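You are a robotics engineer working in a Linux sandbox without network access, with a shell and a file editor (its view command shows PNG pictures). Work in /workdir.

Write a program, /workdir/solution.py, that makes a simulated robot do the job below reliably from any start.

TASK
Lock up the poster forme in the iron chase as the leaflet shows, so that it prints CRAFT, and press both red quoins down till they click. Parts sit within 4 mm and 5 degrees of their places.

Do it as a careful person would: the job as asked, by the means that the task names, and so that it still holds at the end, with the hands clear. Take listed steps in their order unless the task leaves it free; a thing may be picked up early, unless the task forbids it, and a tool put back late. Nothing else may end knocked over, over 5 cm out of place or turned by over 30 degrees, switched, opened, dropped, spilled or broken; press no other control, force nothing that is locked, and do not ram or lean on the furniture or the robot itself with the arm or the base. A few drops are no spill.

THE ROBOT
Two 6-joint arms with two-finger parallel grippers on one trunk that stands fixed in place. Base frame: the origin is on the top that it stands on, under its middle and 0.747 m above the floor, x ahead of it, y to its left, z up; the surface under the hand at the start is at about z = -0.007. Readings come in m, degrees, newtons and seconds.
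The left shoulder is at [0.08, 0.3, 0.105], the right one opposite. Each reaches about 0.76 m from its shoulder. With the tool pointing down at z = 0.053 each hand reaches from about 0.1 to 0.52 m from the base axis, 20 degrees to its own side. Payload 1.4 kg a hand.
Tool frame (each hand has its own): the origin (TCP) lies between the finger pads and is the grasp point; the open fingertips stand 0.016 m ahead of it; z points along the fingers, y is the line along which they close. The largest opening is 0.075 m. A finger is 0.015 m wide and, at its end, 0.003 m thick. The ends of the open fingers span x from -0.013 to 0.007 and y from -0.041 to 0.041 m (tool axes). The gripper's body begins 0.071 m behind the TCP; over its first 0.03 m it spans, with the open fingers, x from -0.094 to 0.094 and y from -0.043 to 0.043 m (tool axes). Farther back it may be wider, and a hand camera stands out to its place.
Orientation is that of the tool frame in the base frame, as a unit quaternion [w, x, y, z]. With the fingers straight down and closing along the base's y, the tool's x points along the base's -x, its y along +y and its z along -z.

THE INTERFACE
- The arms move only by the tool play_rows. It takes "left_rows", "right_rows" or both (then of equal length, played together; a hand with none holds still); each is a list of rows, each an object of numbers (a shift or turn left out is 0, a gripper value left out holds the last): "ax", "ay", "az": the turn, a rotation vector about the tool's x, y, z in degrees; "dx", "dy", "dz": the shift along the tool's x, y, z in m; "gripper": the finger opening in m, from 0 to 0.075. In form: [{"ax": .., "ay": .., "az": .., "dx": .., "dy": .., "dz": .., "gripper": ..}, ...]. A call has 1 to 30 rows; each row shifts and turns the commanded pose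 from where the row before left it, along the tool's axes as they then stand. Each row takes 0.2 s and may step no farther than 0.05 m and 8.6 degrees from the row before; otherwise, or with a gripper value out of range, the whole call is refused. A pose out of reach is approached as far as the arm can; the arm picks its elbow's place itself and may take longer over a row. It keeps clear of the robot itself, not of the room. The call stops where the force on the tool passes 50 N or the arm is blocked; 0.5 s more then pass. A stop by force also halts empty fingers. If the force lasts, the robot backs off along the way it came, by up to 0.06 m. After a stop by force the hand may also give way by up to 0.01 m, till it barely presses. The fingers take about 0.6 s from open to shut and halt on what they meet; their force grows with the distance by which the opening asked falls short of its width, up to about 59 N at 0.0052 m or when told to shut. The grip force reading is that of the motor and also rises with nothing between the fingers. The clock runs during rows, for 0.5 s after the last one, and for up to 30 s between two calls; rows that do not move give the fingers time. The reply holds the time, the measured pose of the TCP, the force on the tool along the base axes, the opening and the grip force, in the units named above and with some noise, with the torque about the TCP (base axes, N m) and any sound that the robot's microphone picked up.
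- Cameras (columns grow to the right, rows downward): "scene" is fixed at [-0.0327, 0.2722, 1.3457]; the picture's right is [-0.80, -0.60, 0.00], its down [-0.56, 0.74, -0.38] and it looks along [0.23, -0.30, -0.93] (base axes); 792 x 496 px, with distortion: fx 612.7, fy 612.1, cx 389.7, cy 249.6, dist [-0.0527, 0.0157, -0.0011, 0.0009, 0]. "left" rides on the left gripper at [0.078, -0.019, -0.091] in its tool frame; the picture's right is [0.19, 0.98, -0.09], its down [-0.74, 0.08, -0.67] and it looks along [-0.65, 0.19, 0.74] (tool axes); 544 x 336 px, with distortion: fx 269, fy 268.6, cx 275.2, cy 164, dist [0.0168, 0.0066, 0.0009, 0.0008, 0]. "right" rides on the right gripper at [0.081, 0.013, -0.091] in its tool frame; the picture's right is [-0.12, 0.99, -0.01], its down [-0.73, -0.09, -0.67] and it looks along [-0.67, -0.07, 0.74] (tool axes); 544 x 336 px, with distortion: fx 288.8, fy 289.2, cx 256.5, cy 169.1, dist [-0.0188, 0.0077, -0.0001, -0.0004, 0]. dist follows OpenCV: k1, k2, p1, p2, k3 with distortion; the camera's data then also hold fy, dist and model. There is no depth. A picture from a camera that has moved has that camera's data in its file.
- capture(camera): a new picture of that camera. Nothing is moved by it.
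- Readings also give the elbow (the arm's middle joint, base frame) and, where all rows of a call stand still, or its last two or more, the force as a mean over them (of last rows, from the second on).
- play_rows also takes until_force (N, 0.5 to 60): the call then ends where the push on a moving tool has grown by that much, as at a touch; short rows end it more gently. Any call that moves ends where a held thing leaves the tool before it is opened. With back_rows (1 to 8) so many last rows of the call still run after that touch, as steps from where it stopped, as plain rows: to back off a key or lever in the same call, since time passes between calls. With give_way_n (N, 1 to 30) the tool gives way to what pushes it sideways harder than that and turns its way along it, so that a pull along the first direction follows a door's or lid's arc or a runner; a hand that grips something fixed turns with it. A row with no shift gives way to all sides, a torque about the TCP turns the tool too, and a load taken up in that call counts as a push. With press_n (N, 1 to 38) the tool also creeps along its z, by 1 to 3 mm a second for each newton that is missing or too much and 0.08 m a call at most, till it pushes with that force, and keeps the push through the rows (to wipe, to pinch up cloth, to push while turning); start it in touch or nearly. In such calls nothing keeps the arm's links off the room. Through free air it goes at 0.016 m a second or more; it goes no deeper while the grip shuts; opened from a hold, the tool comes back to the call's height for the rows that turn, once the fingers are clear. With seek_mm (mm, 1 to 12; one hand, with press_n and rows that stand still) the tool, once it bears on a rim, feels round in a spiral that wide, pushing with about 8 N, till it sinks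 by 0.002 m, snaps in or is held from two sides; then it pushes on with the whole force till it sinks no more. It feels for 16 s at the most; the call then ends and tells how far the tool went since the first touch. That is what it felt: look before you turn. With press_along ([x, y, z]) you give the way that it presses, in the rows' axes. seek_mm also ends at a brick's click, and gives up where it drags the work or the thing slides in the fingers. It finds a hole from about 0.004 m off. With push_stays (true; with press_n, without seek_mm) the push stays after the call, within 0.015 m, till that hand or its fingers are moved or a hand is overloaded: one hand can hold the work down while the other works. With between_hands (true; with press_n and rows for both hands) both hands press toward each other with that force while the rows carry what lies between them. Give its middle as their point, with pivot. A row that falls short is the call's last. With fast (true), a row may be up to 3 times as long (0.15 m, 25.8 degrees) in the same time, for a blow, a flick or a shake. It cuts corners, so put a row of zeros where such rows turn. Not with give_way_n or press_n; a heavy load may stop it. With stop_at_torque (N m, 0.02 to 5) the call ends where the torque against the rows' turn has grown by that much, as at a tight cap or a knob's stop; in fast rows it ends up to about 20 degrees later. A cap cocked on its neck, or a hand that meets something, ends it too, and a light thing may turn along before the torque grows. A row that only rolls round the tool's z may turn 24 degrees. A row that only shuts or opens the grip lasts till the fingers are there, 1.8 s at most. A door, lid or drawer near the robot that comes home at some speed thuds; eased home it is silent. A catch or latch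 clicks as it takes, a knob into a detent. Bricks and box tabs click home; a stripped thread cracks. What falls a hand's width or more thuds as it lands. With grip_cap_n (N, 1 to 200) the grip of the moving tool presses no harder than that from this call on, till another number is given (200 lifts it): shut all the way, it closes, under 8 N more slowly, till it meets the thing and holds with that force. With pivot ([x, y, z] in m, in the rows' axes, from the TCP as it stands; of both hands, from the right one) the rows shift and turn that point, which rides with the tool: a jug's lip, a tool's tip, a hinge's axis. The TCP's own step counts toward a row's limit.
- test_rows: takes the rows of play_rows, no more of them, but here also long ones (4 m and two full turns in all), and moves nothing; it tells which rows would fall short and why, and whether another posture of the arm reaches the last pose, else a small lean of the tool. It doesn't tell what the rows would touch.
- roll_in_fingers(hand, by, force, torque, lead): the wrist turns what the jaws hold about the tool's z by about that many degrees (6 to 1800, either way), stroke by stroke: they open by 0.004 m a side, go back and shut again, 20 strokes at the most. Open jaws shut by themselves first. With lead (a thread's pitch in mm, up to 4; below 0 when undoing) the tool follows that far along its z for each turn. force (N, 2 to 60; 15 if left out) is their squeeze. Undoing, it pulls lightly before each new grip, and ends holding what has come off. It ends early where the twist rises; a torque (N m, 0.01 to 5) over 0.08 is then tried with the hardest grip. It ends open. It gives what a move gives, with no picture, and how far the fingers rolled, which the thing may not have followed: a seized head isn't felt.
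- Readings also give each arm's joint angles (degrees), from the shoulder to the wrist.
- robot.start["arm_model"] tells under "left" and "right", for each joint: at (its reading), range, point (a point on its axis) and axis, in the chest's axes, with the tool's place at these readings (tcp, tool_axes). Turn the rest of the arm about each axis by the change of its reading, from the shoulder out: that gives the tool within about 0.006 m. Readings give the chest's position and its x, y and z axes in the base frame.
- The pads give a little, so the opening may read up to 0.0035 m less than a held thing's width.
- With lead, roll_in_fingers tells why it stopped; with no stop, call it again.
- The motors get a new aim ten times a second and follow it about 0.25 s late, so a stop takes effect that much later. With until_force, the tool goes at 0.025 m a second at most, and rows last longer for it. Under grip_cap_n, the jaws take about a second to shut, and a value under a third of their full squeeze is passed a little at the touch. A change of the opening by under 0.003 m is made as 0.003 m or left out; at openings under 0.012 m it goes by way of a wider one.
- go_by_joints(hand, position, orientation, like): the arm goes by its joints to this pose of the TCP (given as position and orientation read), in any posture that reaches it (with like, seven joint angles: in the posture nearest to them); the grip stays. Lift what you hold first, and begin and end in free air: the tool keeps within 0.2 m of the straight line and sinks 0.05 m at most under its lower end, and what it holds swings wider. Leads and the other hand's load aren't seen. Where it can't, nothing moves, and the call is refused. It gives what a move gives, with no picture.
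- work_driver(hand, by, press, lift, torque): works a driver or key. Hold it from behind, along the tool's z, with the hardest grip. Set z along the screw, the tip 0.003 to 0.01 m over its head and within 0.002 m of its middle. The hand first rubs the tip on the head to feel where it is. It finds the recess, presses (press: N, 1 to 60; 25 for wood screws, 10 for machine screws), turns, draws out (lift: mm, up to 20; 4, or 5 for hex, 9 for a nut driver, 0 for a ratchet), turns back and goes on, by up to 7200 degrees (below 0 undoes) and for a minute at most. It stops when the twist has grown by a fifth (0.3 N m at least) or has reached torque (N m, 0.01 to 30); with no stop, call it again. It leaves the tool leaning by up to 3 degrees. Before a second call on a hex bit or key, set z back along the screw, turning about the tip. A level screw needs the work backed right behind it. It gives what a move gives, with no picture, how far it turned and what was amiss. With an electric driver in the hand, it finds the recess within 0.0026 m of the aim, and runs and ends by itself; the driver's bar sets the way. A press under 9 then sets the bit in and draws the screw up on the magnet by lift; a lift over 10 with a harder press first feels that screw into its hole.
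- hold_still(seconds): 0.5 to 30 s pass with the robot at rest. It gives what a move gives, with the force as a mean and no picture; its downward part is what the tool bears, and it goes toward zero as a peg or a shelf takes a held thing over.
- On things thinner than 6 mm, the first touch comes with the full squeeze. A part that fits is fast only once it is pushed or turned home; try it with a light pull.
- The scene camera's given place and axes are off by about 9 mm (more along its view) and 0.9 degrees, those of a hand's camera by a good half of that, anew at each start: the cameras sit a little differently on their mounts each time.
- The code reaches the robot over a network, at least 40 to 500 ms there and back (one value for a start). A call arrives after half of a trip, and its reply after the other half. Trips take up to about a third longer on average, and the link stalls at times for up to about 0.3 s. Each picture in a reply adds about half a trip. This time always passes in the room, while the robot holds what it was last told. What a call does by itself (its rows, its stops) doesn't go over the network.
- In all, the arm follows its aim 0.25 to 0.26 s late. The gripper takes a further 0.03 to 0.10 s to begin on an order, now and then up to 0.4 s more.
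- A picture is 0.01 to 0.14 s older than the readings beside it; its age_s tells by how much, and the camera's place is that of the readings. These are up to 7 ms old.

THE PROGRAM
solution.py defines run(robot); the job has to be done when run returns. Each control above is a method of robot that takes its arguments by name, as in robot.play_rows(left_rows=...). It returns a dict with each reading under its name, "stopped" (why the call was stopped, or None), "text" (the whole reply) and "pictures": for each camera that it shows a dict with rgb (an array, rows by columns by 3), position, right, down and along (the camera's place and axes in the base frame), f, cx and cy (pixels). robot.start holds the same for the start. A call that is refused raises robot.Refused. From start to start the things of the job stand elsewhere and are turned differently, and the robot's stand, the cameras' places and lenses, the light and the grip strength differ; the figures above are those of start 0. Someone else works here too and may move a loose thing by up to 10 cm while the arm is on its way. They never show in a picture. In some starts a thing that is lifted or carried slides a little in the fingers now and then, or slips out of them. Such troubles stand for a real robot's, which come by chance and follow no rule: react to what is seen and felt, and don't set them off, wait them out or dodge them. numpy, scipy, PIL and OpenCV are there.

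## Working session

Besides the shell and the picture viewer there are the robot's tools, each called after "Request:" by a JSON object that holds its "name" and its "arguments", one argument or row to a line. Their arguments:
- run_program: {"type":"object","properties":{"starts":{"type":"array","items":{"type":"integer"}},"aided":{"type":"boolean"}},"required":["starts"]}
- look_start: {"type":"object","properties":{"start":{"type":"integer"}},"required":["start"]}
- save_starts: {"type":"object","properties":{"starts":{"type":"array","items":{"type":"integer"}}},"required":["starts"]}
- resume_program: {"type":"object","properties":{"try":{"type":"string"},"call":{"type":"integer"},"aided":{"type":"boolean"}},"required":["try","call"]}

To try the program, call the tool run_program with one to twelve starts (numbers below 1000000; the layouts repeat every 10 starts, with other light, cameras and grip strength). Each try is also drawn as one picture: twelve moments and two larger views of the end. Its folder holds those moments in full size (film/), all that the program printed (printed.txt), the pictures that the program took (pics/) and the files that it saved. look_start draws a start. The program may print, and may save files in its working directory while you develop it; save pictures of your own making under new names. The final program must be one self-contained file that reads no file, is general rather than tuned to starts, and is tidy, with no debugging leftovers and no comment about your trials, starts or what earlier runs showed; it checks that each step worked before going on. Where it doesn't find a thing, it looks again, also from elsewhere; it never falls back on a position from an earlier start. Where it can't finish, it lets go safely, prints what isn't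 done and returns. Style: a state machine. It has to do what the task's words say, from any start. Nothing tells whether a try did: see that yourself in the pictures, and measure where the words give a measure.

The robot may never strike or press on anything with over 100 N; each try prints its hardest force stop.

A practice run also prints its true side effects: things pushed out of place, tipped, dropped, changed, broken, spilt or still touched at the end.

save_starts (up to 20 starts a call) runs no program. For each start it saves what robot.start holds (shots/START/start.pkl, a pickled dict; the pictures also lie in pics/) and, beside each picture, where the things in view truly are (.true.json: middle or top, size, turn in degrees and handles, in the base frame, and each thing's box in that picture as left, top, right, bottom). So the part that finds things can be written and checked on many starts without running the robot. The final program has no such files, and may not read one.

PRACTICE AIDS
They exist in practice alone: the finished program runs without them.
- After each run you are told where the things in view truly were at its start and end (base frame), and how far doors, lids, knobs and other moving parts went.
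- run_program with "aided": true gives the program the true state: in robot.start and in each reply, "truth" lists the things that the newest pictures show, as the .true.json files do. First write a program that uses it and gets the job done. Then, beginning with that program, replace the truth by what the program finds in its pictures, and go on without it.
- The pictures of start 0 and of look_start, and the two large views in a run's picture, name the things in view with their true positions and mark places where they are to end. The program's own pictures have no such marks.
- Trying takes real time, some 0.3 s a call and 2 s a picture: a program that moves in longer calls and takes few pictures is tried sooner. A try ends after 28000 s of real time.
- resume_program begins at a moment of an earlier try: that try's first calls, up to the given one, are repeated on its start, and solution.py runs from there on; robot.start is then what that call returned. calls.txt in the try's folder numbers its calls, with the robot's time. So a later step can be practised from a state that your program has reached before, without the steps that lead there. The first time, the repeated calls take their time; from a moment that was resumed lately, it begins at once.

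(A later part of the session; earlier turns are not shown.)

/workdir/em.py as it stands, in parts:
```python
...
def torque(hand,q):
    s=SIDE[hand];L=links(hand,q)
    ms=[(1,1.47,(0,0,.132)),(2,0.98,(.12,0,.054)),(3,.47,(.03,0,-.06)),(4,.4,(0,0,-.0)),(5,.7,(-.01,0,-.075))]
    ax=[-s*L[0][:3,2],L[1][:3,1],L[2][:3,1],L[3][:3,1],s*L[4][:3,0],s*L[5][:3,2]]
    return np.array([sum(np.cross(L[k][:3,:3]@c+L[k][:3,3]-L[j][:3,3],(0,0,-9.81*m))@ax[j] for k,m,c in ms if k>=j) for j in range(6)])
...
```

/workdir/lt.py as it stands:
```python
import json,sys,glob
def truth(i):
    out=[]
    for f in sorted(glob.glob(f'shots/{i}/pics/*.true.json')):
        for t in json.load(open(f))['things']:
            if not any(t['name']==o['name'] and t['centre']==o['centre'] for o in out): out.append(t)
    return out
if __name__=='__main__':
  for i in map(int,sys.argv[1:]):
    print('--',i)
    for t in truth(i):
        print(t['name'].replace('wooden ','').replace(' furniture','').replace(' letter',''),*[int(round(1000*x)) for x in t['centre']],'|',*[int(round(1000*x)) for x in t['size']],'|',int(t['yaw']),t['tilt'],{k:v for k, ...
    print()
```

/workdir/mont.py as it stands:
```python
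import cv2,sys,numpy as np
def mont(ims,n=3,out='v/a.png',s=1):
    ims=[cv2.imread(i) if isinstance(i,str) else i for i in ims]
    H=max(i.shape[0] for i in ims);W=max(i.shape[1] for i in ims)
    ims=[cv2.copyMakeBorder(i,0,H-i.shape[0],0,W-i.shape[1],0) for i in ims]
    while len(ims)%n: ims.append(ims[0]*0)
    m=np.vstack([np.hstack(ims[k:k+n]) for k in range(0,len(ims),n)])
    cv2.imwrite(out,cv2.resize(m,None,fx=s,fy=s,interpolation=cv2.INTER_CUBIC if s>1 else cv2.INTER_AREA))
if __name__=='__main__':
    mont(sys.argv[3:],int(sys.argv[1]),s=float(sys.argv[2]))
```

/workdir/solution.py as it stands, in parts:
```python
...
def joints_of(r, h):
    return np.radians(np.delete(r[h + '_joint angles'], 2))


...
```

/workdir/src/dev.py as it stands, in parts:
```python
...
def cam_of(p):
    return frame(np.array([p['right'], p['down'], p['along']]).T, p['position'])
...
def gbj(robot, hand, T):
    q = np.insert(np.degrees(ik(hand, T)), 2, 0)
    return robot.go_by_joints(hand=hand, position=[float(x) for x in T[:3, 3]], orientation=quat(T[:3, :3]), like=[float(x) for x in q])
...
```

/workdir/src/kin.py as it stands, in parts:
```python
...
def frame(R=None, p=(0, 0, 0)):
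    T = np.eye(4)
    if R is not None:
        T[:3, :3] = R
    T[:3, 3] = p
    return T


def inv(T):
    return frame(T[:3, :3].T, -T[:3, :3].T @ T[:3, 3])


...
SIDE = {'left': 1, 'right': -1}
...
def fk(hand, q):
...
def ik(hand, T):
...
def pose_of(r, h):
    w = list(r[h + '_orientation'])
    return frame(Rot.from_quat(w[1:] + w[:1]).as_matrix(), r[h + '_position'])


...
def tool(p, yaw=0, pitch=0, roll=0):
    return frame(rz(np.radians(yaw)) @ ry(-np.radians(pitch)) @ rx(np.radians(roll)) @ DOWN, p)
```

```bash
cd /workdir
cat > t4.py <<'E'
from an import *
from scipy.optimize import minimize
d=pickle.load(open('shots/0/start.pkl','rb'));h='right'
X=inv(pose_of(d,h))@cam_of(d['pictures'][h])
rng=np.random.default_rng(0)
for zmin in (0.3,0.22):
 for r in (0.15,0.25,0.35,0.45):
  for sg in (1,-1):
    def f(q):
        T=fk(h,q);C=T@X;v=np.array([0.06+r,-.3,0])-C[:3,3];D=np.linalg.norm(v);l=v@C[:3,:3]/D
        return D/(-v[2]/D)+3*((l[0])**2+(l[1]+0.25)**2)+100*max(0,zmin-T[2,3])**2+(l[2]<0)*5
    b=np.radians([[-90,90],[-40,100],[15,160],[-76,76],[15,165],[-110,110]])
    o=minimize(f,np.radians([0,0,60,70,90-30*sg,sg*100]),bounds=b)
    T=fk(h,o.x);C=T@X
    print(zmin,r,np.degrees(o.x).round(0),T[:3,3]-(.06,-.3,0),C[:3,3]-(.06,-.3,0),C[:3,2])
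E
python3 t4.py
cat src/kin.py src/dev.py > solution.py; cat >> solution.py <<'E'
def row(A, B):
    M = inv(A) @ B; a = np.degrees(Rot.from_matrix(M[:3, :3]).as_rotvec())
    return dict(zip(('dx','dy','dz','ax','ay','az'), map(float, np.r_[M[:3, 3], a])))
def run(robot):
    rng = np.random.default_rng(1); log = []
    for h in SIDE:
        s = SIDE[h]
        for T0 in (tool((0.33, 0.02*s, 0.07), -90*s, 10), tool((0.25, 0.25*s, 0.07), 30, 0)):
            r = gbj(robot, h, T0); T = T0; log.append((h, T, r, 0))
            r = robot.hold_still(seconds=1); log.append((h, T, r, 1))
            for k in range(45):
                a = (0.001, 0.003, 0.01)[k % 3] 
                N = (T0 if k % 3 == 2 else T) @ frame(Rot.from_rotvec(rng.normal(0, a * 5, 3)).as_matrix(), rng.normal(0, a, 3))
                r = robot.play_rows(**{h + '_rows': [row(T, N)]}); T = N; log.append((h, T, r, 2))
                if k % 5 == 0: r = robot.hold_still(seconds=1); log.append((h, T, r, 1))
        gbj(robot, h, tool((0.35, 0.3 * s, 0.1)))
    print(robot.test_rows(left_rows=[{'dx':0.25}]))
    print(robot.test_rows(left_rows=[{'dx':0.05}]))
    print(robot.test_rows(left_rows=[{'dx':0.15,'dy':-0.25},{'dx':0.15}]))
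    pickle.dump(log, open('log.pkl', 'wb'))
E
```

```text
0.3 0.15 [-18. -40. 111.  76.  70. 110.] [0.213 0.033 0.271] [0.198 0.074 0.386] [ 0.14  -0.374 -0.917]
0.3 0.15 [  18.  -40.  111.   76.  110. -110.] [ 0.213 -0.031  0.268] [ 0.18  -0.088  0.372] [ 0.229  0.449 -0.863]
0.3 0.25 [-22. -40. 111.  76.  66. 110.] [0.215 0.025 0.279] [0.2   0.061 0.395] [ 0.148 -0.335 -0.931]
0.3 0.25 [  19.  -40.  110.   76.  111. -110.] [ 0.215 -0.028  0.276] [ 0.18  -0.085  0.379] [ 0.241  0.45  -0.86 ]
0.3 0.35 [-25. -23. 100.  76.  61. 110.] [0.271 0.001 0.289] [0.264 0.024 0.41 ] [ 0.076 -0.23  -0.97 ]
0.3 0.35 [  27.  -23.  101.   76.  120. -110.] [0.271 0.002 0.288] [ 0.245 -0.036  0.402] [ 0.168  0.296 -0.94 ]
0.3 0.45 [-20.   1.  79.  76.  62. 110.] [ 0.371 -0.01   0.292] [0.369 0.011 0.414] [ 0.045 -0.212 -0.976]
0.3 0.45 [  21.    1.   80.   76.  120. -110.] [0.368 0.015 0.292] [ 0.345 -0.019  0.408] [ 0.147  0.262 -0.954]
0.22 0.15 [-18. -40. 123.  76.  75. 110.] [0.198 0.024 0.196] [0.21  0.067 0.31 ] [-0.075 -0.387 -0.919]
0.22 0.15 [  19.  -40.  123.   76.  105. -110.] [ 0.198 -0.021  0.194] [ 0.19  -0.081  0.301] [ 0.019  0.471 -0.882]
0.22 0.25 [-27. -36. 120.  76.  67. 110.] [0.214 0.006 0.211] [0.227 0.032 0.33 ] [-0.084 -0.255 -0.963]
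0.22 0.25 [  29.  -35.  120.   76.  114. -110.] [ 0.218 -0.     0.21 ] [ 0.213 -0.044  0.325] [-0.007  0.331 -0.944]
0.22 0.35 [-20.  -3.  95.  76.  67. 110.] [ 0.327 -0.01   0.215] [0.353 0.011 0.333] [-0.188 -0.212 -0.959]
0.22 0.35 [  22.   -2.   95.   76.  115. -110.] [0.328 0.017 0.214] [ 0.334 -0.018  0.332] [-0.086  0.267 -0.96 ]
0.22 0.45 [-16.  17.  73.  76.  66. 110.] [ 0.421 -0.012  0.215] [0.441 0.011 0.334] [-0.137 -0.226 -0.964]
0.22 0.45 [  17.   18.   73.   76.  115. -110.] [0.422 0.018 0.214] [ 0.42  -0.018  0.332] [-0.027  0.275 -0.961]
```

Request:
{"name": "run_program", "arguments": {
  "starts": [0,4],
  "aided": true
}}

```text
start 0: the program crashed; ended at 13 s after 9 calls; force stops 0; side effects: none; picture: runs/005_start0/film.png
truly, at the start (base frame, m): iron chase middle [0.3, -0.091, 0.001], turned -86.0 degrees; wooden t letter middle [0.451, 0.082, 0.005], turned 70.0 degrees; wooden f letter middle [0.058, 0.151, 0.005], turned 25.0 degrees; wooden a letter middle [0.255, 0.108, 0.005], turned -56.0 degrees; wooden r letter middle [0.424, -0.132, 0.005], turned -162.0 degrees; wooden c letter middle [0.31, 0.162, 0.005], turned 84.0 degrees; wooden arrow block middle [0.269, -0.256, 0.005], turned -7.0 degrees; long furniture strip middle [0.136, -0.465, 0.001], turned -53.0 degrees; long furniture strip middle [0.289, -0.348, 0.001], turned 4.0 degrees; short furniture strip middle [0.426, -0.423, 0.001], turned -120.0 degrees; long wedge quoin middle [0.153, -0.009, 0.004], turned 70.0 degrees; short wedge quoin middle [0.153, 0.115, 0.004], turned -31.0 degrees; wooden k letter middle [0.387, 0.303, 0.005], turned -68.0 degrees; wooden e letter middle [0.36, 0.231, 0.006], turned -111.0 degrees; cardboard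 core middle [0.327, -0.574, 0.126], turned 11.0 degrees; tub middle [0.644, -0.452, 0.057], turned -110.0 degrees
truly, at the end (base frame, m): iron chase middle [0.3, -0.091, 0.001], turned -86.0 degrees; wooden t letter middle [0.451, 0.082, 0.005], turned 70.0 degrees; wooden f letter middle [0.058, 0.151, 0.005], turned 25.0 degrees; wooden a letter middle [0.255, 0.108, 0.005], turned -56.0 degrees; wooden r letter middle [0.424, -0.132, 0.005], turned -162.0 degrees; wooden c letter middle [0.31, 0.162, 0.005], turned 84.0 degrees; wooden arrow block middle [0.269, -0.256, 0.005], turned -7.0 degrees; long furniture strip middle [0.136, -0.465, 0.001], turned -53.0 degrees; long furniture strip middle [0.289, -0.348, 0.001], turned 4.0 degrees; short furniture strip middle [0.426, -0.423, 0.001], turned -120.0 degrees; long wedge quoin middle [0.153, -0.009, 0.004], turned 70.0 degrees; short wedge quoin middle [0.153, 0.115, 0.004], turned -31.0 degrees; wooden e letter middle [0.36, 0.231, 0.006], turned -111.0 degrees; wooden k letter middle [0.387, 0.303, 0.005], turned -68.0 degrees; cardboard core middle [0.327, -0.574, 0.126], turned 11.0 degrees; tub middle [0.644, -0.452, 0.057], turned -110.0 degrees
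Traceback (most recent call last):
  File "solution.py", line 124, in run
    r = robot.play_rows(**{h + '_rows': [row(T, N)]}); T = N; log.append((h, T, r, 2))
Refused: row 1 steps farther than a row can; nothing moved

start 4: the program crashed; ended at 8 s after 9 calls; force stops 0; side effects: none; picture: runs/005_start4/film.png
truly, at the start (base frame, m): iron chase middle [0.32, 0.145, 0.001], turned -78.0 degrees; wooden t letter middle [0.163, 0.259, 0.005], turned -166.0 degrees; wooden f letter middle [0.122, 0.532, 0.005], turned 31.0 degrees; wooden a letter middle [0.282, 0.405, 0.005], turned -112.0 degrees; wooden r letter middle [0.455, 0.304, 0.005], turned 161.0 degrees; wooden c letter middle [0.303, 0.337, 0.005], turned 32.0 degrees; wooden arrow block middle [0.486, -0.089, 0.005], turned -77.0 degrees; long furniture strip middle [0.234, -0.022, 0.001], turned 167.0 degrees; long furniture strip middle [0.301, -0.093, 0.001], turned 164.0 degrees; short furniture strip middle [0.149, -0.175, 0.001], turned 117.0 degrees; long wedge quoin middle [0.475, 0.171, 0.004], turned 114.0 degrees; short wedge quoin middle [0.36, 0.602, 0.004], turned -120.0 degrees; wooden k letter middle [0.477, 0.442, 0.012], turned 121.0 degrees; wooden e letter middle [0.315, 0.5, 0.006], turned -59.0 degrees; oil can middle [0.662, -0.313, 0.087], turned -139.0 degrees; poster forme leaflet middle [0.634, 0.136, 0.126], turned -94.0 degrees
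truly, at the end (base frame, m): iron chase middle [0.32, 0.145, 0.001], turned -78.0 degrees; wooden t letter middle [0.163, 0.259, 0.005], turned -166.0 degrees; wooden f letter middle [0.122, 0.532, 0.005], turned 31.0 degrees; wooden a letter middle [0.282, 0.405, 0.005], turned -112.0 degrees; wooden r letter middle [0.455, 0.304, 0.005], turned 161.0 degrees; wooden c letter middle [0.303, 0.337, 0.005], turned 32.0 degrees; wooden arrow block middle [0.486, -0.089, 0.005], turned -77.0 degrees; long furniture strip middle [0.234, -0.022, 0.001], turned 167.0 degrees; long furniture strip middle [0.301, -0.093, 0.001], turned 164.0 degrees; short furniture strip middle [0.149, -0.175, 0.001], turned 117.0 degrees; long wedge quoin middle [0.475, 0.171, 0.004], turned 114.0 degrees; short wedge quoin middle [0.36, 0.602, 0.004], turned -120.0 degrees; oil can middle [0.662, -0.313, 0.087], turned -139.0 degrees; poster forme leaflet middle [0.634, 0.136, 0.126], turned -94.0 degrees
Traceback (most recent call last):
  File "solution.py", line 124, in run
    r = robot.play_rows(**{h + '_rows': [row(T, N)]}); T = N; log.append((h, T, r, 2))
Refused: row 1 steps farther than a row can; nothing moved
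```

```bash
cd /workdir; python3 - <<'E'
s=open('solution.py').read()
s=s.replace("rng.normal(0, a * 5, 3)","rng.normal(0, a * 2, 3)").replace("0.003, 0.01)","0.003, 0.008)")
open('solution.py','w').write(s)
E
cat > sv.py <<'E'
def run(robot):
    s = robot.start; log = [('start', s, s)]
    def go(h, q): return gbj(robot, h, fk(h, np.radians(q)))
    def grip(h, w): return robot.play_rows(**{h + '_rows': [{'gripper': w}, {}]})
    PARK = [-30, -35, 100, 74, 90, 0]
    for h in SIDE: go(h, [np.degrees(joints_of(s, h)[0])] + PARK[1:]); go(h, PARK)
    for h in SIDE:
        go(h, [0, -15, 110, 74, 70, 105])
        for w in (0.075, 0.05, 0.025, 0.0):
            r = grip(h, w); log.append((h, r, robot.capture(camera=h), 'finger'))
        for q in ([-95, -25, 95, 74, 62, 105], [-50, -5, 80, 74, 62, 105], [-10, -25, 95, 74, 62, 105], [25, -5, 80, 74, 62, 105], [42, -25, 100, 74, 70, 105],
                  [70, 0, 70, 74, 120, -105], [40, -35, 105, 74, 112, -105], [-5, -5, 80, 74, 118, -105], [-45, -35, 105, 74, 112, -105]):
            try:
                r = go(h, q); log.append((h, r, robot.capture(camera=h), fk(h, np.radians(q))))
            except robot.Refused as e: print(q, e)
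        go(h, PARK)
    log.append(('scene', r, robot.capture(camera='scene')))
    pickle.dump(log, open('log.pkl', 'wb'))
E
python3 -c "
from an import *
for q in ([-30, -35, 100, 74, 90, 0],[0, -15, 110, 74, 70, 105],[-95, -25, 95, 74, 62, 105], [-50, -5, 80, 74, 62, 105], [-10, -25, 95, 74, 62, 105], [25, -5, 80, 74, 62, 105], [42, -25, 100, 74, 70, 105],[70, 0, 70, 74, 120, -105], [40, -35, 105, 74, 112, -105], [-5, -5, 80, 74, 118, -105], [-45, -35, 105, 74, 112, -105]): print(fk('right',np.radians(q))[:3,3])"
```

```text
[ 0.224 -0.395  0.269]
[ 0.313 -0.203  0.189]
[ 0.154 -0.555  0.328]
[ 0.362 -0.48   0.323]
[ 0.322 -0.229  0.328]
[ 0.311 -0.055  0.323]
[ 0.181 -0.06   0.286]
[ 0.294 -0.008  0.356]
[ 0.288 -0.241  0.296]
[ 0.38  -0.444  0.323]
[ 0.138 -0.522  0.296]
```

Request:
{"name": "run_program", "arguments": {
  "starts": [0,4],
  "aided": true
}}

```text
start 0: the program ran to its end; ended at 317 s after 229 calls; force stops 0; side effects: none; picture: runs/006_start0/film.png
truly, at the start (base frame, m): iron chase middle [0.3, -0.091, 0.001], turned -86.0 degrees; wooden t letter middle [0.451, 0.082, 0.005], turned 70.0 degrees; wooden f letter middle [0.058, 0.151, 0.005], turned 25.0 degrees; wooden a letter middle [0.255, 0.108, 0.005], turned -56.0 degrees; wooden r letter middle [0.424, -0.132, 0.005], turned -162.0 degrees; wooden c letter middle [0.31, 0.162, 0.005], turned 84.0 degrees; wooden arrow block middle [0.269, -0.256, 0.005], turned -7.0 degrees; long furniture strip middle [0.136, -0.465, 0.001], turned -53.0 degrees; long furniture strip middle [0.289, -0.348, 0.001], turned 4.0 degrees; short furniture strip middle [0.426, -0.423, 0.001], turned -120.0 degrees; long wedge quoin middle [0.153, -0.009, 0.004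], turned 70.0 degrees; short wedge quoin middle [0.153, 0.115, 0.004], turned -31.0 degrees; wooden k letter middle [0.387, 0.303, 0.005], turned -68.0 degrees; wooden e letter middle [0.36, 0.231, 0.006], turned -111.0 degrees; cardboard core middle [0.327, -0.574, 0.126], turned 11.0 degrees; tub middle [0.644, -0.452, 0.057], turned -110.0 degrees
truly, at the end (base frame, m): iron chase middle [0.3, -0.091, 0.001], turned -86.0 degrees; wooden t letter middle [0.451, 0.082, 0.005], turned 70.0 degrees; wooden f letter middle [0.058, 0.151, 0.005], turned 25.0 degrees; wooden a letter middle [0.255, 0.108, 0.005], turned -56.0 degrees; wooden r letter middle [0.424, -0.132, 0.005], turned -162.0 degrees; wooden c letter middle [0.31, 0.162, 0.005], turned 84.0 degrees; wooden arrow block middle [0.269, -0.256, 0.005], turned -7.0 degrees; long furniture strip middle [0.289, -0.348, 0.001], turned 4.0 degrees; short furniture strip middle [0.426, -0.423, 0.001], turned -120.0 degrees; long wedge quoin middle [0.153, -0.009, 0.004], turned 70.0 degrees; short wedge quoin middle [0.153, 0.115, 0.004], turned -31.0 degrees; wooden k letter middle [0.387, 0.303, 0.005], turned -68.0 degrees; wooden e letter middle [0.36, 0.231, 0.006], turned -111.0 degrees; cardboard core middle [0.327, -0.574, 0.126], turned 11.0 degrees; chemical bottle middle [0.457, -0.616, 0.1], turned -164.0 degrees; tub middle [0.644, -0.452, 0.057], turned -110.0 degrees
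s with the tool turned by [-15.0, 0.0, 0.0] degrees about the base axes)", 'truth': [{'name': 'iron chase', 'centre': [0.3, -0.091, 0.001], 'size': [0.228, 0.162, 0.015], 'yaw': -86.0, 'tilt': 0, 'foot_top_z': [-0.007, 0.009]}, {'name': 'wooden t letter', 'centre': [0.451, 0.082, 0.005], 'size': [0.028, 0.049, 0.022], 'yaw': 70.0, 'tilt': 0, 'foot_top_z': [-0.007, 0.016]}, {'name': 'wooden f letter', 'centre': [0.058, 0.151, 0.005], 'size': [0.027, 0.049, 0.022], 'yaw': 25.0, 'tilt': 0, 'foot_top_z': [-0.007, 0.016]}, {'name': 'wooden a letter', 'centre': [0.255, 0.108, 0.005], 'size': [0.037, 0.049, 0.022], 'yaw': -56.0, 'tilt': 0, 'foot_top_z': [-0.007, 0.016]}, {'name': 'wooden r letter', 'centre': [0.424, -0.132, 0.005], 'size': [0.033, 0.049, 0.022], 'yaw': -162.0, 'tilt': 0, 'foot_top_z': [-0.007, 0.016]}, {'name': 'wooden c letter', 'centre': [0.31, 0.162, 0.005], 'size': [0.03, 0.049, 0.022], 'yaw': 84.0, 'tilt': 0, 'foot_top_z': [-0.007, 0.016]}, {'name': 'wooden arrow block', 'centre': [0.269, -0.256, 0.005], 'size': [0.156, 0.025, 0.022], 'yaw': -7.0, 'tilt': 0, 'foot_top_z': [-0.007, 0.016]}, {'name': 'long furniture strip', 'centre': [0.136, -0.465, 0.001], 'size': [0.156, 0.016, 0.015], 'yaw': -53.0, 'tilt': 0, 'foot_top_z': [-0.007, 0.009]}, {'name': 'long furniture strip', 'centre': [0.289, -0.348, 0.001], 'size': [0.156, 0.016, 0.015], 'yaw': 4.0, 'tilt': 0, 'foot_top_z': [-0.007, 0.009]}, {'name': 'short furniture strip', 'centre': [0.426, -0.423, 0.001], 'size': [0.106, 0.016, 0.015], 'yaw': -120.0, 'tilt': 0, 'foot_top_z': [-0.007, 0.009]}, {'name': 'long wedge quoin', 'centre': [0.153, -0.009, 0.004], 'size': [0.097, 0.019, 0.021], 'yaw': 70.0, 'tilt': 0, 'foot_top_z': [-0.007, 0.015]}, {'name': 'short wedge quoin', 'centre': [0.153, 0.115, 0.004], 'size':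 [0.019, 0.054, 0.021], 'yaw': -31.0, 'tilt': 0, 'foot_top_z': [-0.007, 0.015]}, {'name': 'wooden k letter', 'centre': [0.387, 0.303, 0.005], 'size': [0.035, 0.048, 0.022], 'yaw': -68.0, 'tilt': 0, 'foot_top_z': [-0.007, 0.016]}, {'name': 'wooden e letter', 'centre': [0.36, 0.231, 0.006], 'size': [0.025, 0.049, 0.024], 'yaw': -111.0, 'tilt': 0, 'foot_top_z': [-0.007, 0.018]}, {'name': 'cardboard core', 'centre': [0.327, -0.574, 0.126], 'size': [0.056, 0.056, 0.265], 'yaw': 11.0, 'tilt': 0, 'foot_top_z': [-0.007, 0.258]}, {'name': 'chemical bottle', 'centre': [0.457, -0.616, 0.1], 'size': [0.086, 0.066, 0.214], 'yaw': -164.0, 'tilt': 0, 'foot_top_z': [-0.007, 0.207]}], 'pictures': {}}

start 4: the program ran to its end; ended at 208 s after 229 calls; force stops 0; side effects: none; picture: runs/006_start4/film.png
truly, at the start (base frame, m): iron chase middle [0.32, 0.145, 0.001], turned -78.0 degrees; wooden t letter middle [0.163, 0.259, 0.005], turned -166.0 degrees; wooden f letter middle [0.122, 0.532, 0.005], turned 31.0 degrees; wooden a letter middle [0.282, 0.405, 0.005], turned -112.0 degrees; wooden r letter middle [0.455, 0.304, 0.005], turned 161.0 degrees; wooden c letter middle [0.303, 0.337, 0.005], turned 32.0 degrees; wooden arrow block middle [0.486, -0.089, 0.005], turned -77.0 degrees; long furniture strip middle [0.234, -0.022, 0.001], turned 167.0 degrees; long furniture strip middle [0.301, -0.093, 0.001], turned 164.0 degrees; short furniture strip middle [0.149, -0.175, 0.001], turned 117.0 degrees; long wedge quoin middle [0.475, 0.171, 0.004], turned 114.0 degrees; short wedge quoin middle [0.36, 0.602, 0.004], turned -120.0 degrees; wooden k letter middle [0.477, 0.442, 0.012], turned 121.0 degrees; wooden e letter middle [0.315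, 0.5, 0.006], turned -59.0 degrees; oil can middle [0.662, -0.313, 0.087], turned -139.0 degrees; poster forme leaflet middle [0.634, 0.136, 0.126], turned -94.0 degrees
truly, at the end (base frame, m): iron chase middle [0.364, 0.115, 0.001], turned -79.0 degrees; wooden t letter middle [0.163, 0.259, 0.005], turned -166.0 degrees; wooden f letter middle [0.122, 0.532, 0.005], turned 31.0 degrees; wooden a letter middle [0.282, 0.405, 0.005], turned -112.0 degrees; wooden r letter middle [0.455, 0.304, 0.005], turned 161.0 degrees; wooden c letter middle [0.303, 0.337, 0.005], turned 32.0 degrees; wooden arrow block middle [0.486, -0.089, 0.005], turned -77.0 degrees; long furniture strip middle [0.234, -0.022, 0.001], turned 167.0 degrees; long furniture strip middle [0.301, -0.093, 0.001], turned 164.0 degrees; short furniture strip middle [0.149, -0.175, 0.001], turned 117.0 degrees; long wedge quoin middle [0.475, 0.171, 0.004], turned 114.0 degrees; short wedge quoin middle [0.36, 0.602, 0.004], turned -120.0 degrees; wooden k letter middle [0.477, 0.442, 0.012], turned 121.0 degrees; wooden e letter middle [0.315, 0.5, 0.006], turned -59.0 degrees; oil can middle [0.662, -0.313, 0.087], turned -139.0 degrees; poster forme leaflet middle [0.634, 0.136, 0.126], turned -94.0 degrees
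0] degrees about the base axes)", 'truth': [{'name': 'iron chase', 'centre': [0.364, 0.115, 0.001], 'size': [0.223, 0.159, 0.015], 'yaw': -79.0, 'tilt': 0, 'foot_top_z': [-0.006, 0.009]}, {'name': 'wooden t letter', 'centre': [0.163, 0.259, 0.005], 'size': [0.028, 0.048, 0.022], 'yaw': -166.0, 'tilt': 0, 'foot_top_z': [-0.006, 0.016]}, {'name': 'wooden f letter', 'centre': [0.122, 0.532, 0.005], 'size': [0.026, 0.048, 0.022], 'yaw': 31.0, 'tilt': 0, 'foot_top_z': [-0.006, 0.016]}, {'name': 'wooden a letter', 'centre': [0.282, 0.405, 0.005], 'size': [0.036, 0.048, 0.022], 'yaw': -112.0, 'tilt': 0, 'foot_top_z': [-0.006, 0.016]}, {'name': 'wooden r letter', 'centre': [0.455, 0.304, 0.005], 'size': [0.033, 0.048, 0.022], 'yaw': 161.0, 'tilt': 0, 'foot_top_z': [-0.006, 0.016]}, {'name': 'wooden c letter', 'centre': [0.303, 0.337, 0.005], 'size': [0.029, 0.048, 0.022], 'yaw': 32.0, 'tilt': 0, 'foot_top_z': [-0.006, 0.016]}, {'name': 'wooden arrow block', 'centre': [0.486, -0.089, 0.005], 'size': [0.153, 0.024, 0.022], 'yaw': -77.0, 'tilt': 0, 'foot_top_z': [-0.006, 0.016]}, {'name': 'long furniture strip', 'centre': [0.234, -0.022, 0.001], 'size': [0.153, 0.016, 0.015], 'yaw': 167.0, 'tilt': 0, 'foot_top_z': [-0.006, 0.009]}, {'name': 'long furniture strip', 'centre': [0.301, -0.093, 0.001], 'size': [0.153, 0.016, 0.015], 'yaw': 164.0, 'tilt': 0, 'foot_top_z': [-0.006, 0.009]}, {'name': 'short furniture strip', 'centre': [0.149, -0.175, 0.001], 'size': [0.104, 0.016, 0.015], 'yaw': 117.0, 'tilt': 0, 'foot_top_z': [-0.006, 0.009]}, {'name': 'long wedge quoin', 'centre': [0.475, 0.171, 0.004], 'size': [0.095, 0.019, 0.021], 'yaw': 114.0, 'tilt': 0, 'foot_top_z': [-0.006, 0.015]}, {'name': 'short wedge quoin', 'centre': [0.36, 0.602, 0.004], 'size': [0.019, 0.053, 0.021], 'yaw':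 -120.0, 'tilt': 0, 'foot_top_z': [-0.006, 0.015]}, {'name': 'wooden k letter', 'centre': [0.477, 0.442, 0.012], 'size': [0.037, 0.052, 0.022], 'yaw': 121.0, 'tilt': 90, 'foot_top_z': [-0.006, 0.031]}, {'name': 'wooden e letter', 'centre': [0.315, 0.5, 0.006], 'size': [0.027, 0.054, 0.024], 'yaw': -59.0, 'tilt': 0, 'foot_top_z': [-0.006, 0.018]}, {'name': 'oil can', 'centre': [0.662, -0.313, 0.087], 'size': [0.186, 0.078, 0.186], 'yaw': -139.0, 'tilt': 0, 'foot_top_z': [-0.006, 0.179], 'handles': [[0.593, -0.373, 0.053]]}, {'name': 'poster forme leaflet', 'centre': [0.634, 0.136, 0.126], 'size': [0.42, 0.193, 0.265], 'yaw': -94.0, 'tilt': 0, 'foot_top_z': [-0.006, 0.259]}], 'pictures': {}}
```

```bash
cd /workdir; sed "s/'truth'.*//" runs/006_start0/printed.txt | cut -c1-900; cat > t5.py <<'E'
from em import *
for run in ('006_start0','006_start4'):
  log=pickle.load(open(f'runs/{run}/log.pkl','rb'))
  for k in range(0,len(log),56):
    L=log[k:k+56];h=L[0][0]
    c=np.degrees([ik(h,e[1]) for e in L]);q=np.degrees([ik(h,pose_of(e[2],h)) for e in L])
    dq=np.diff(q,axis=0);lag=(c-q)[1:]
    print(run,h,'tau',torque(h,np.radians(q[0])).round(1))
    for nm,m in(('up',dq>0.2),('dn',dq<-0.2)):
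        print('  ',nm,np.array([np.median(lag[m[:,j],j]) for j in range(6)]).round(2),np.array([lag[m[:,j],j].std() for j in range(6)]).round(2))
    print('   creep',np.abs(dq[[e[3]==1 for e in L[1:]]]).max(0).round(2))
E
python3 t5.py; cat src/kin.py src/dev.py sv.py > solution.py
```

```text
{'stopped': None, 'text': "left hand would fall short: row 1 (row 1: the arm would meet the robot's body; short by 0.066 m and 0.0 degrees; no clear posture reaches the last pose from here)", 'left hand would fall short': "row 1 (row 1: the arm would meet the robot's body; short by 0.066 m and 0.0 degrees; no clear posture reaches the last pose from here)", 
{'stopped': None, 'text': 'every row is in reach', 'every row is in reach': '', 
{'stopped': None, 'text': "left hand would fall short: row 2 (row 2: the arm would meet the robot's body; short by 0.015 m and 0.0 degrees; no clear posture reaches the last pose from here; it does with the tool turned by [-15.0, 0.0, 0.0] degrees about the base axes)", 'left hand would fall short': "row 2 (row 2: the arm would meet the robot's body; short by 0.015 m and 0.0 degrees; no clear posture reaches the last pose from here; it does with the tool turned by [-15.0, 0.0, 0.0] degrees about the base axes)", 
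006_start0 left tau [0.  9.2 5.4 0.3 0.  0. ]
   up [0.19 0.72 0.34 0.35 0.23 0.33] [0.12 0.17 0.23 0.32 0.13 0.24]
   dn [-0.15 -1.   -0.65 -0.39 -0.33 -0.24] [0.1  0.14 0.19 0.17 0.16 0.1 ]
   creep [0.07 0.06 0.1  0.07 0.12 0.15]
006_start0 left tau [0.  4.  5.1 0.1 0.  0. ]
   up [0.32 0.37 0.52 0.17 0.26 0.35] [0.18 0.11 0.27 0.34 0.12 0.22]
   dn [-0.23 -0.57 -0.59 -0.33 -0.24 -0.43] [0.18 0.28 0.17 0.2  0.1  0.23]
   creep [0.24 0.09 0.06 0.23 0.11 0.23]
006_start0 right tau [0.  9.2 5.5 0.3 0.  0. ]
   up [0.4  0.92 0.45 0.34 0.34 0.25] [0.16 0.38 0.26 0.35 0.15 0.17]
   dn [-0.21 -0.89 -0.82 -0.36 -0.38 -0.24] [0.11 0.35 0.35 0.25 0.15 0.16]
   creep [0.16 0.14 0.17 0.15 0.12 0.17]
006_start0 right tau [ 0.   4.4  5.1  0.1 -0.   0. ]
   up [0.4  0.55 0.58 0.32 0.41 0.3 ] [0.21 0.22 0.24 0.13 0.2  0.2 ]
   dn [-0.19 -0.59 -0.64 -0.47 -0.35 -0.21] [0.31 0.25 0.2  0.13 0.13 0.36]
   creep [0.39 0.17 0.13 0.13 0.12 0.17]
006_start4 left tau [0.  9.2 5.4 0.3 0.  0. ]
   up [0.24 0.73 0.41 0.41 0.39 0.39] [0.11 0.22 0.23 0.14 0.23 0.13]
   dn [-0.23 -0.83 -0.72 -0.27 -0.36 -0.33] [0.1  0.17 0.22 0.19 0.28 0.16]
   creep [0.05 0.12 0.23 0.09 0.12 0.06]
006_start4 left tau [ 0.   4.1  5.2  0.1  0.  -0. ]
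   up [0.14 0.31 0.5  0.37 0.36 0.14] [0.19 0.14 0.17 0.16 0.18 0.17]
   dn [-0.34 -0.52 -0.52 -0.36 -0.46 -0.51] [0.21 0.18 0.09 0.13 0.11 0.22]
   creep [0.09 0.15 0.09 0.09 0.05 0.12]
006_start4 right tau [0.  9.2 5.5 0.3 0.  0. ]
   up [0.26 0.83 0.23 0.42 0.37 0.37] [0.26 0.19 0.33 0.29 0.18 0.19]
   dn [-0.21 -0.75 -0.86 -0.21 -0.38 -0.23] [0.16 0.31 0.41 0.26 0.1  0.14]
   creep [0.06 0.11 0.07 0.08 0.13 0.18]
006_start4 right tau [ 0.   4.4  5.1  0.1 -0.  -0. ]
   up [0.3  0.43 0.42 0.32 0.43 0.4 ] [0.16 0.21 0.12 0.16 0.22 0.23]
   dn [-0.31 -0.49 -0.67 -0.34 -0.45 -0.32] [0.19 0.19 0.13 0.13 0.14 0.26]
   creep [0.18 0.12 0.09 0.1  0.01 0.09]
```

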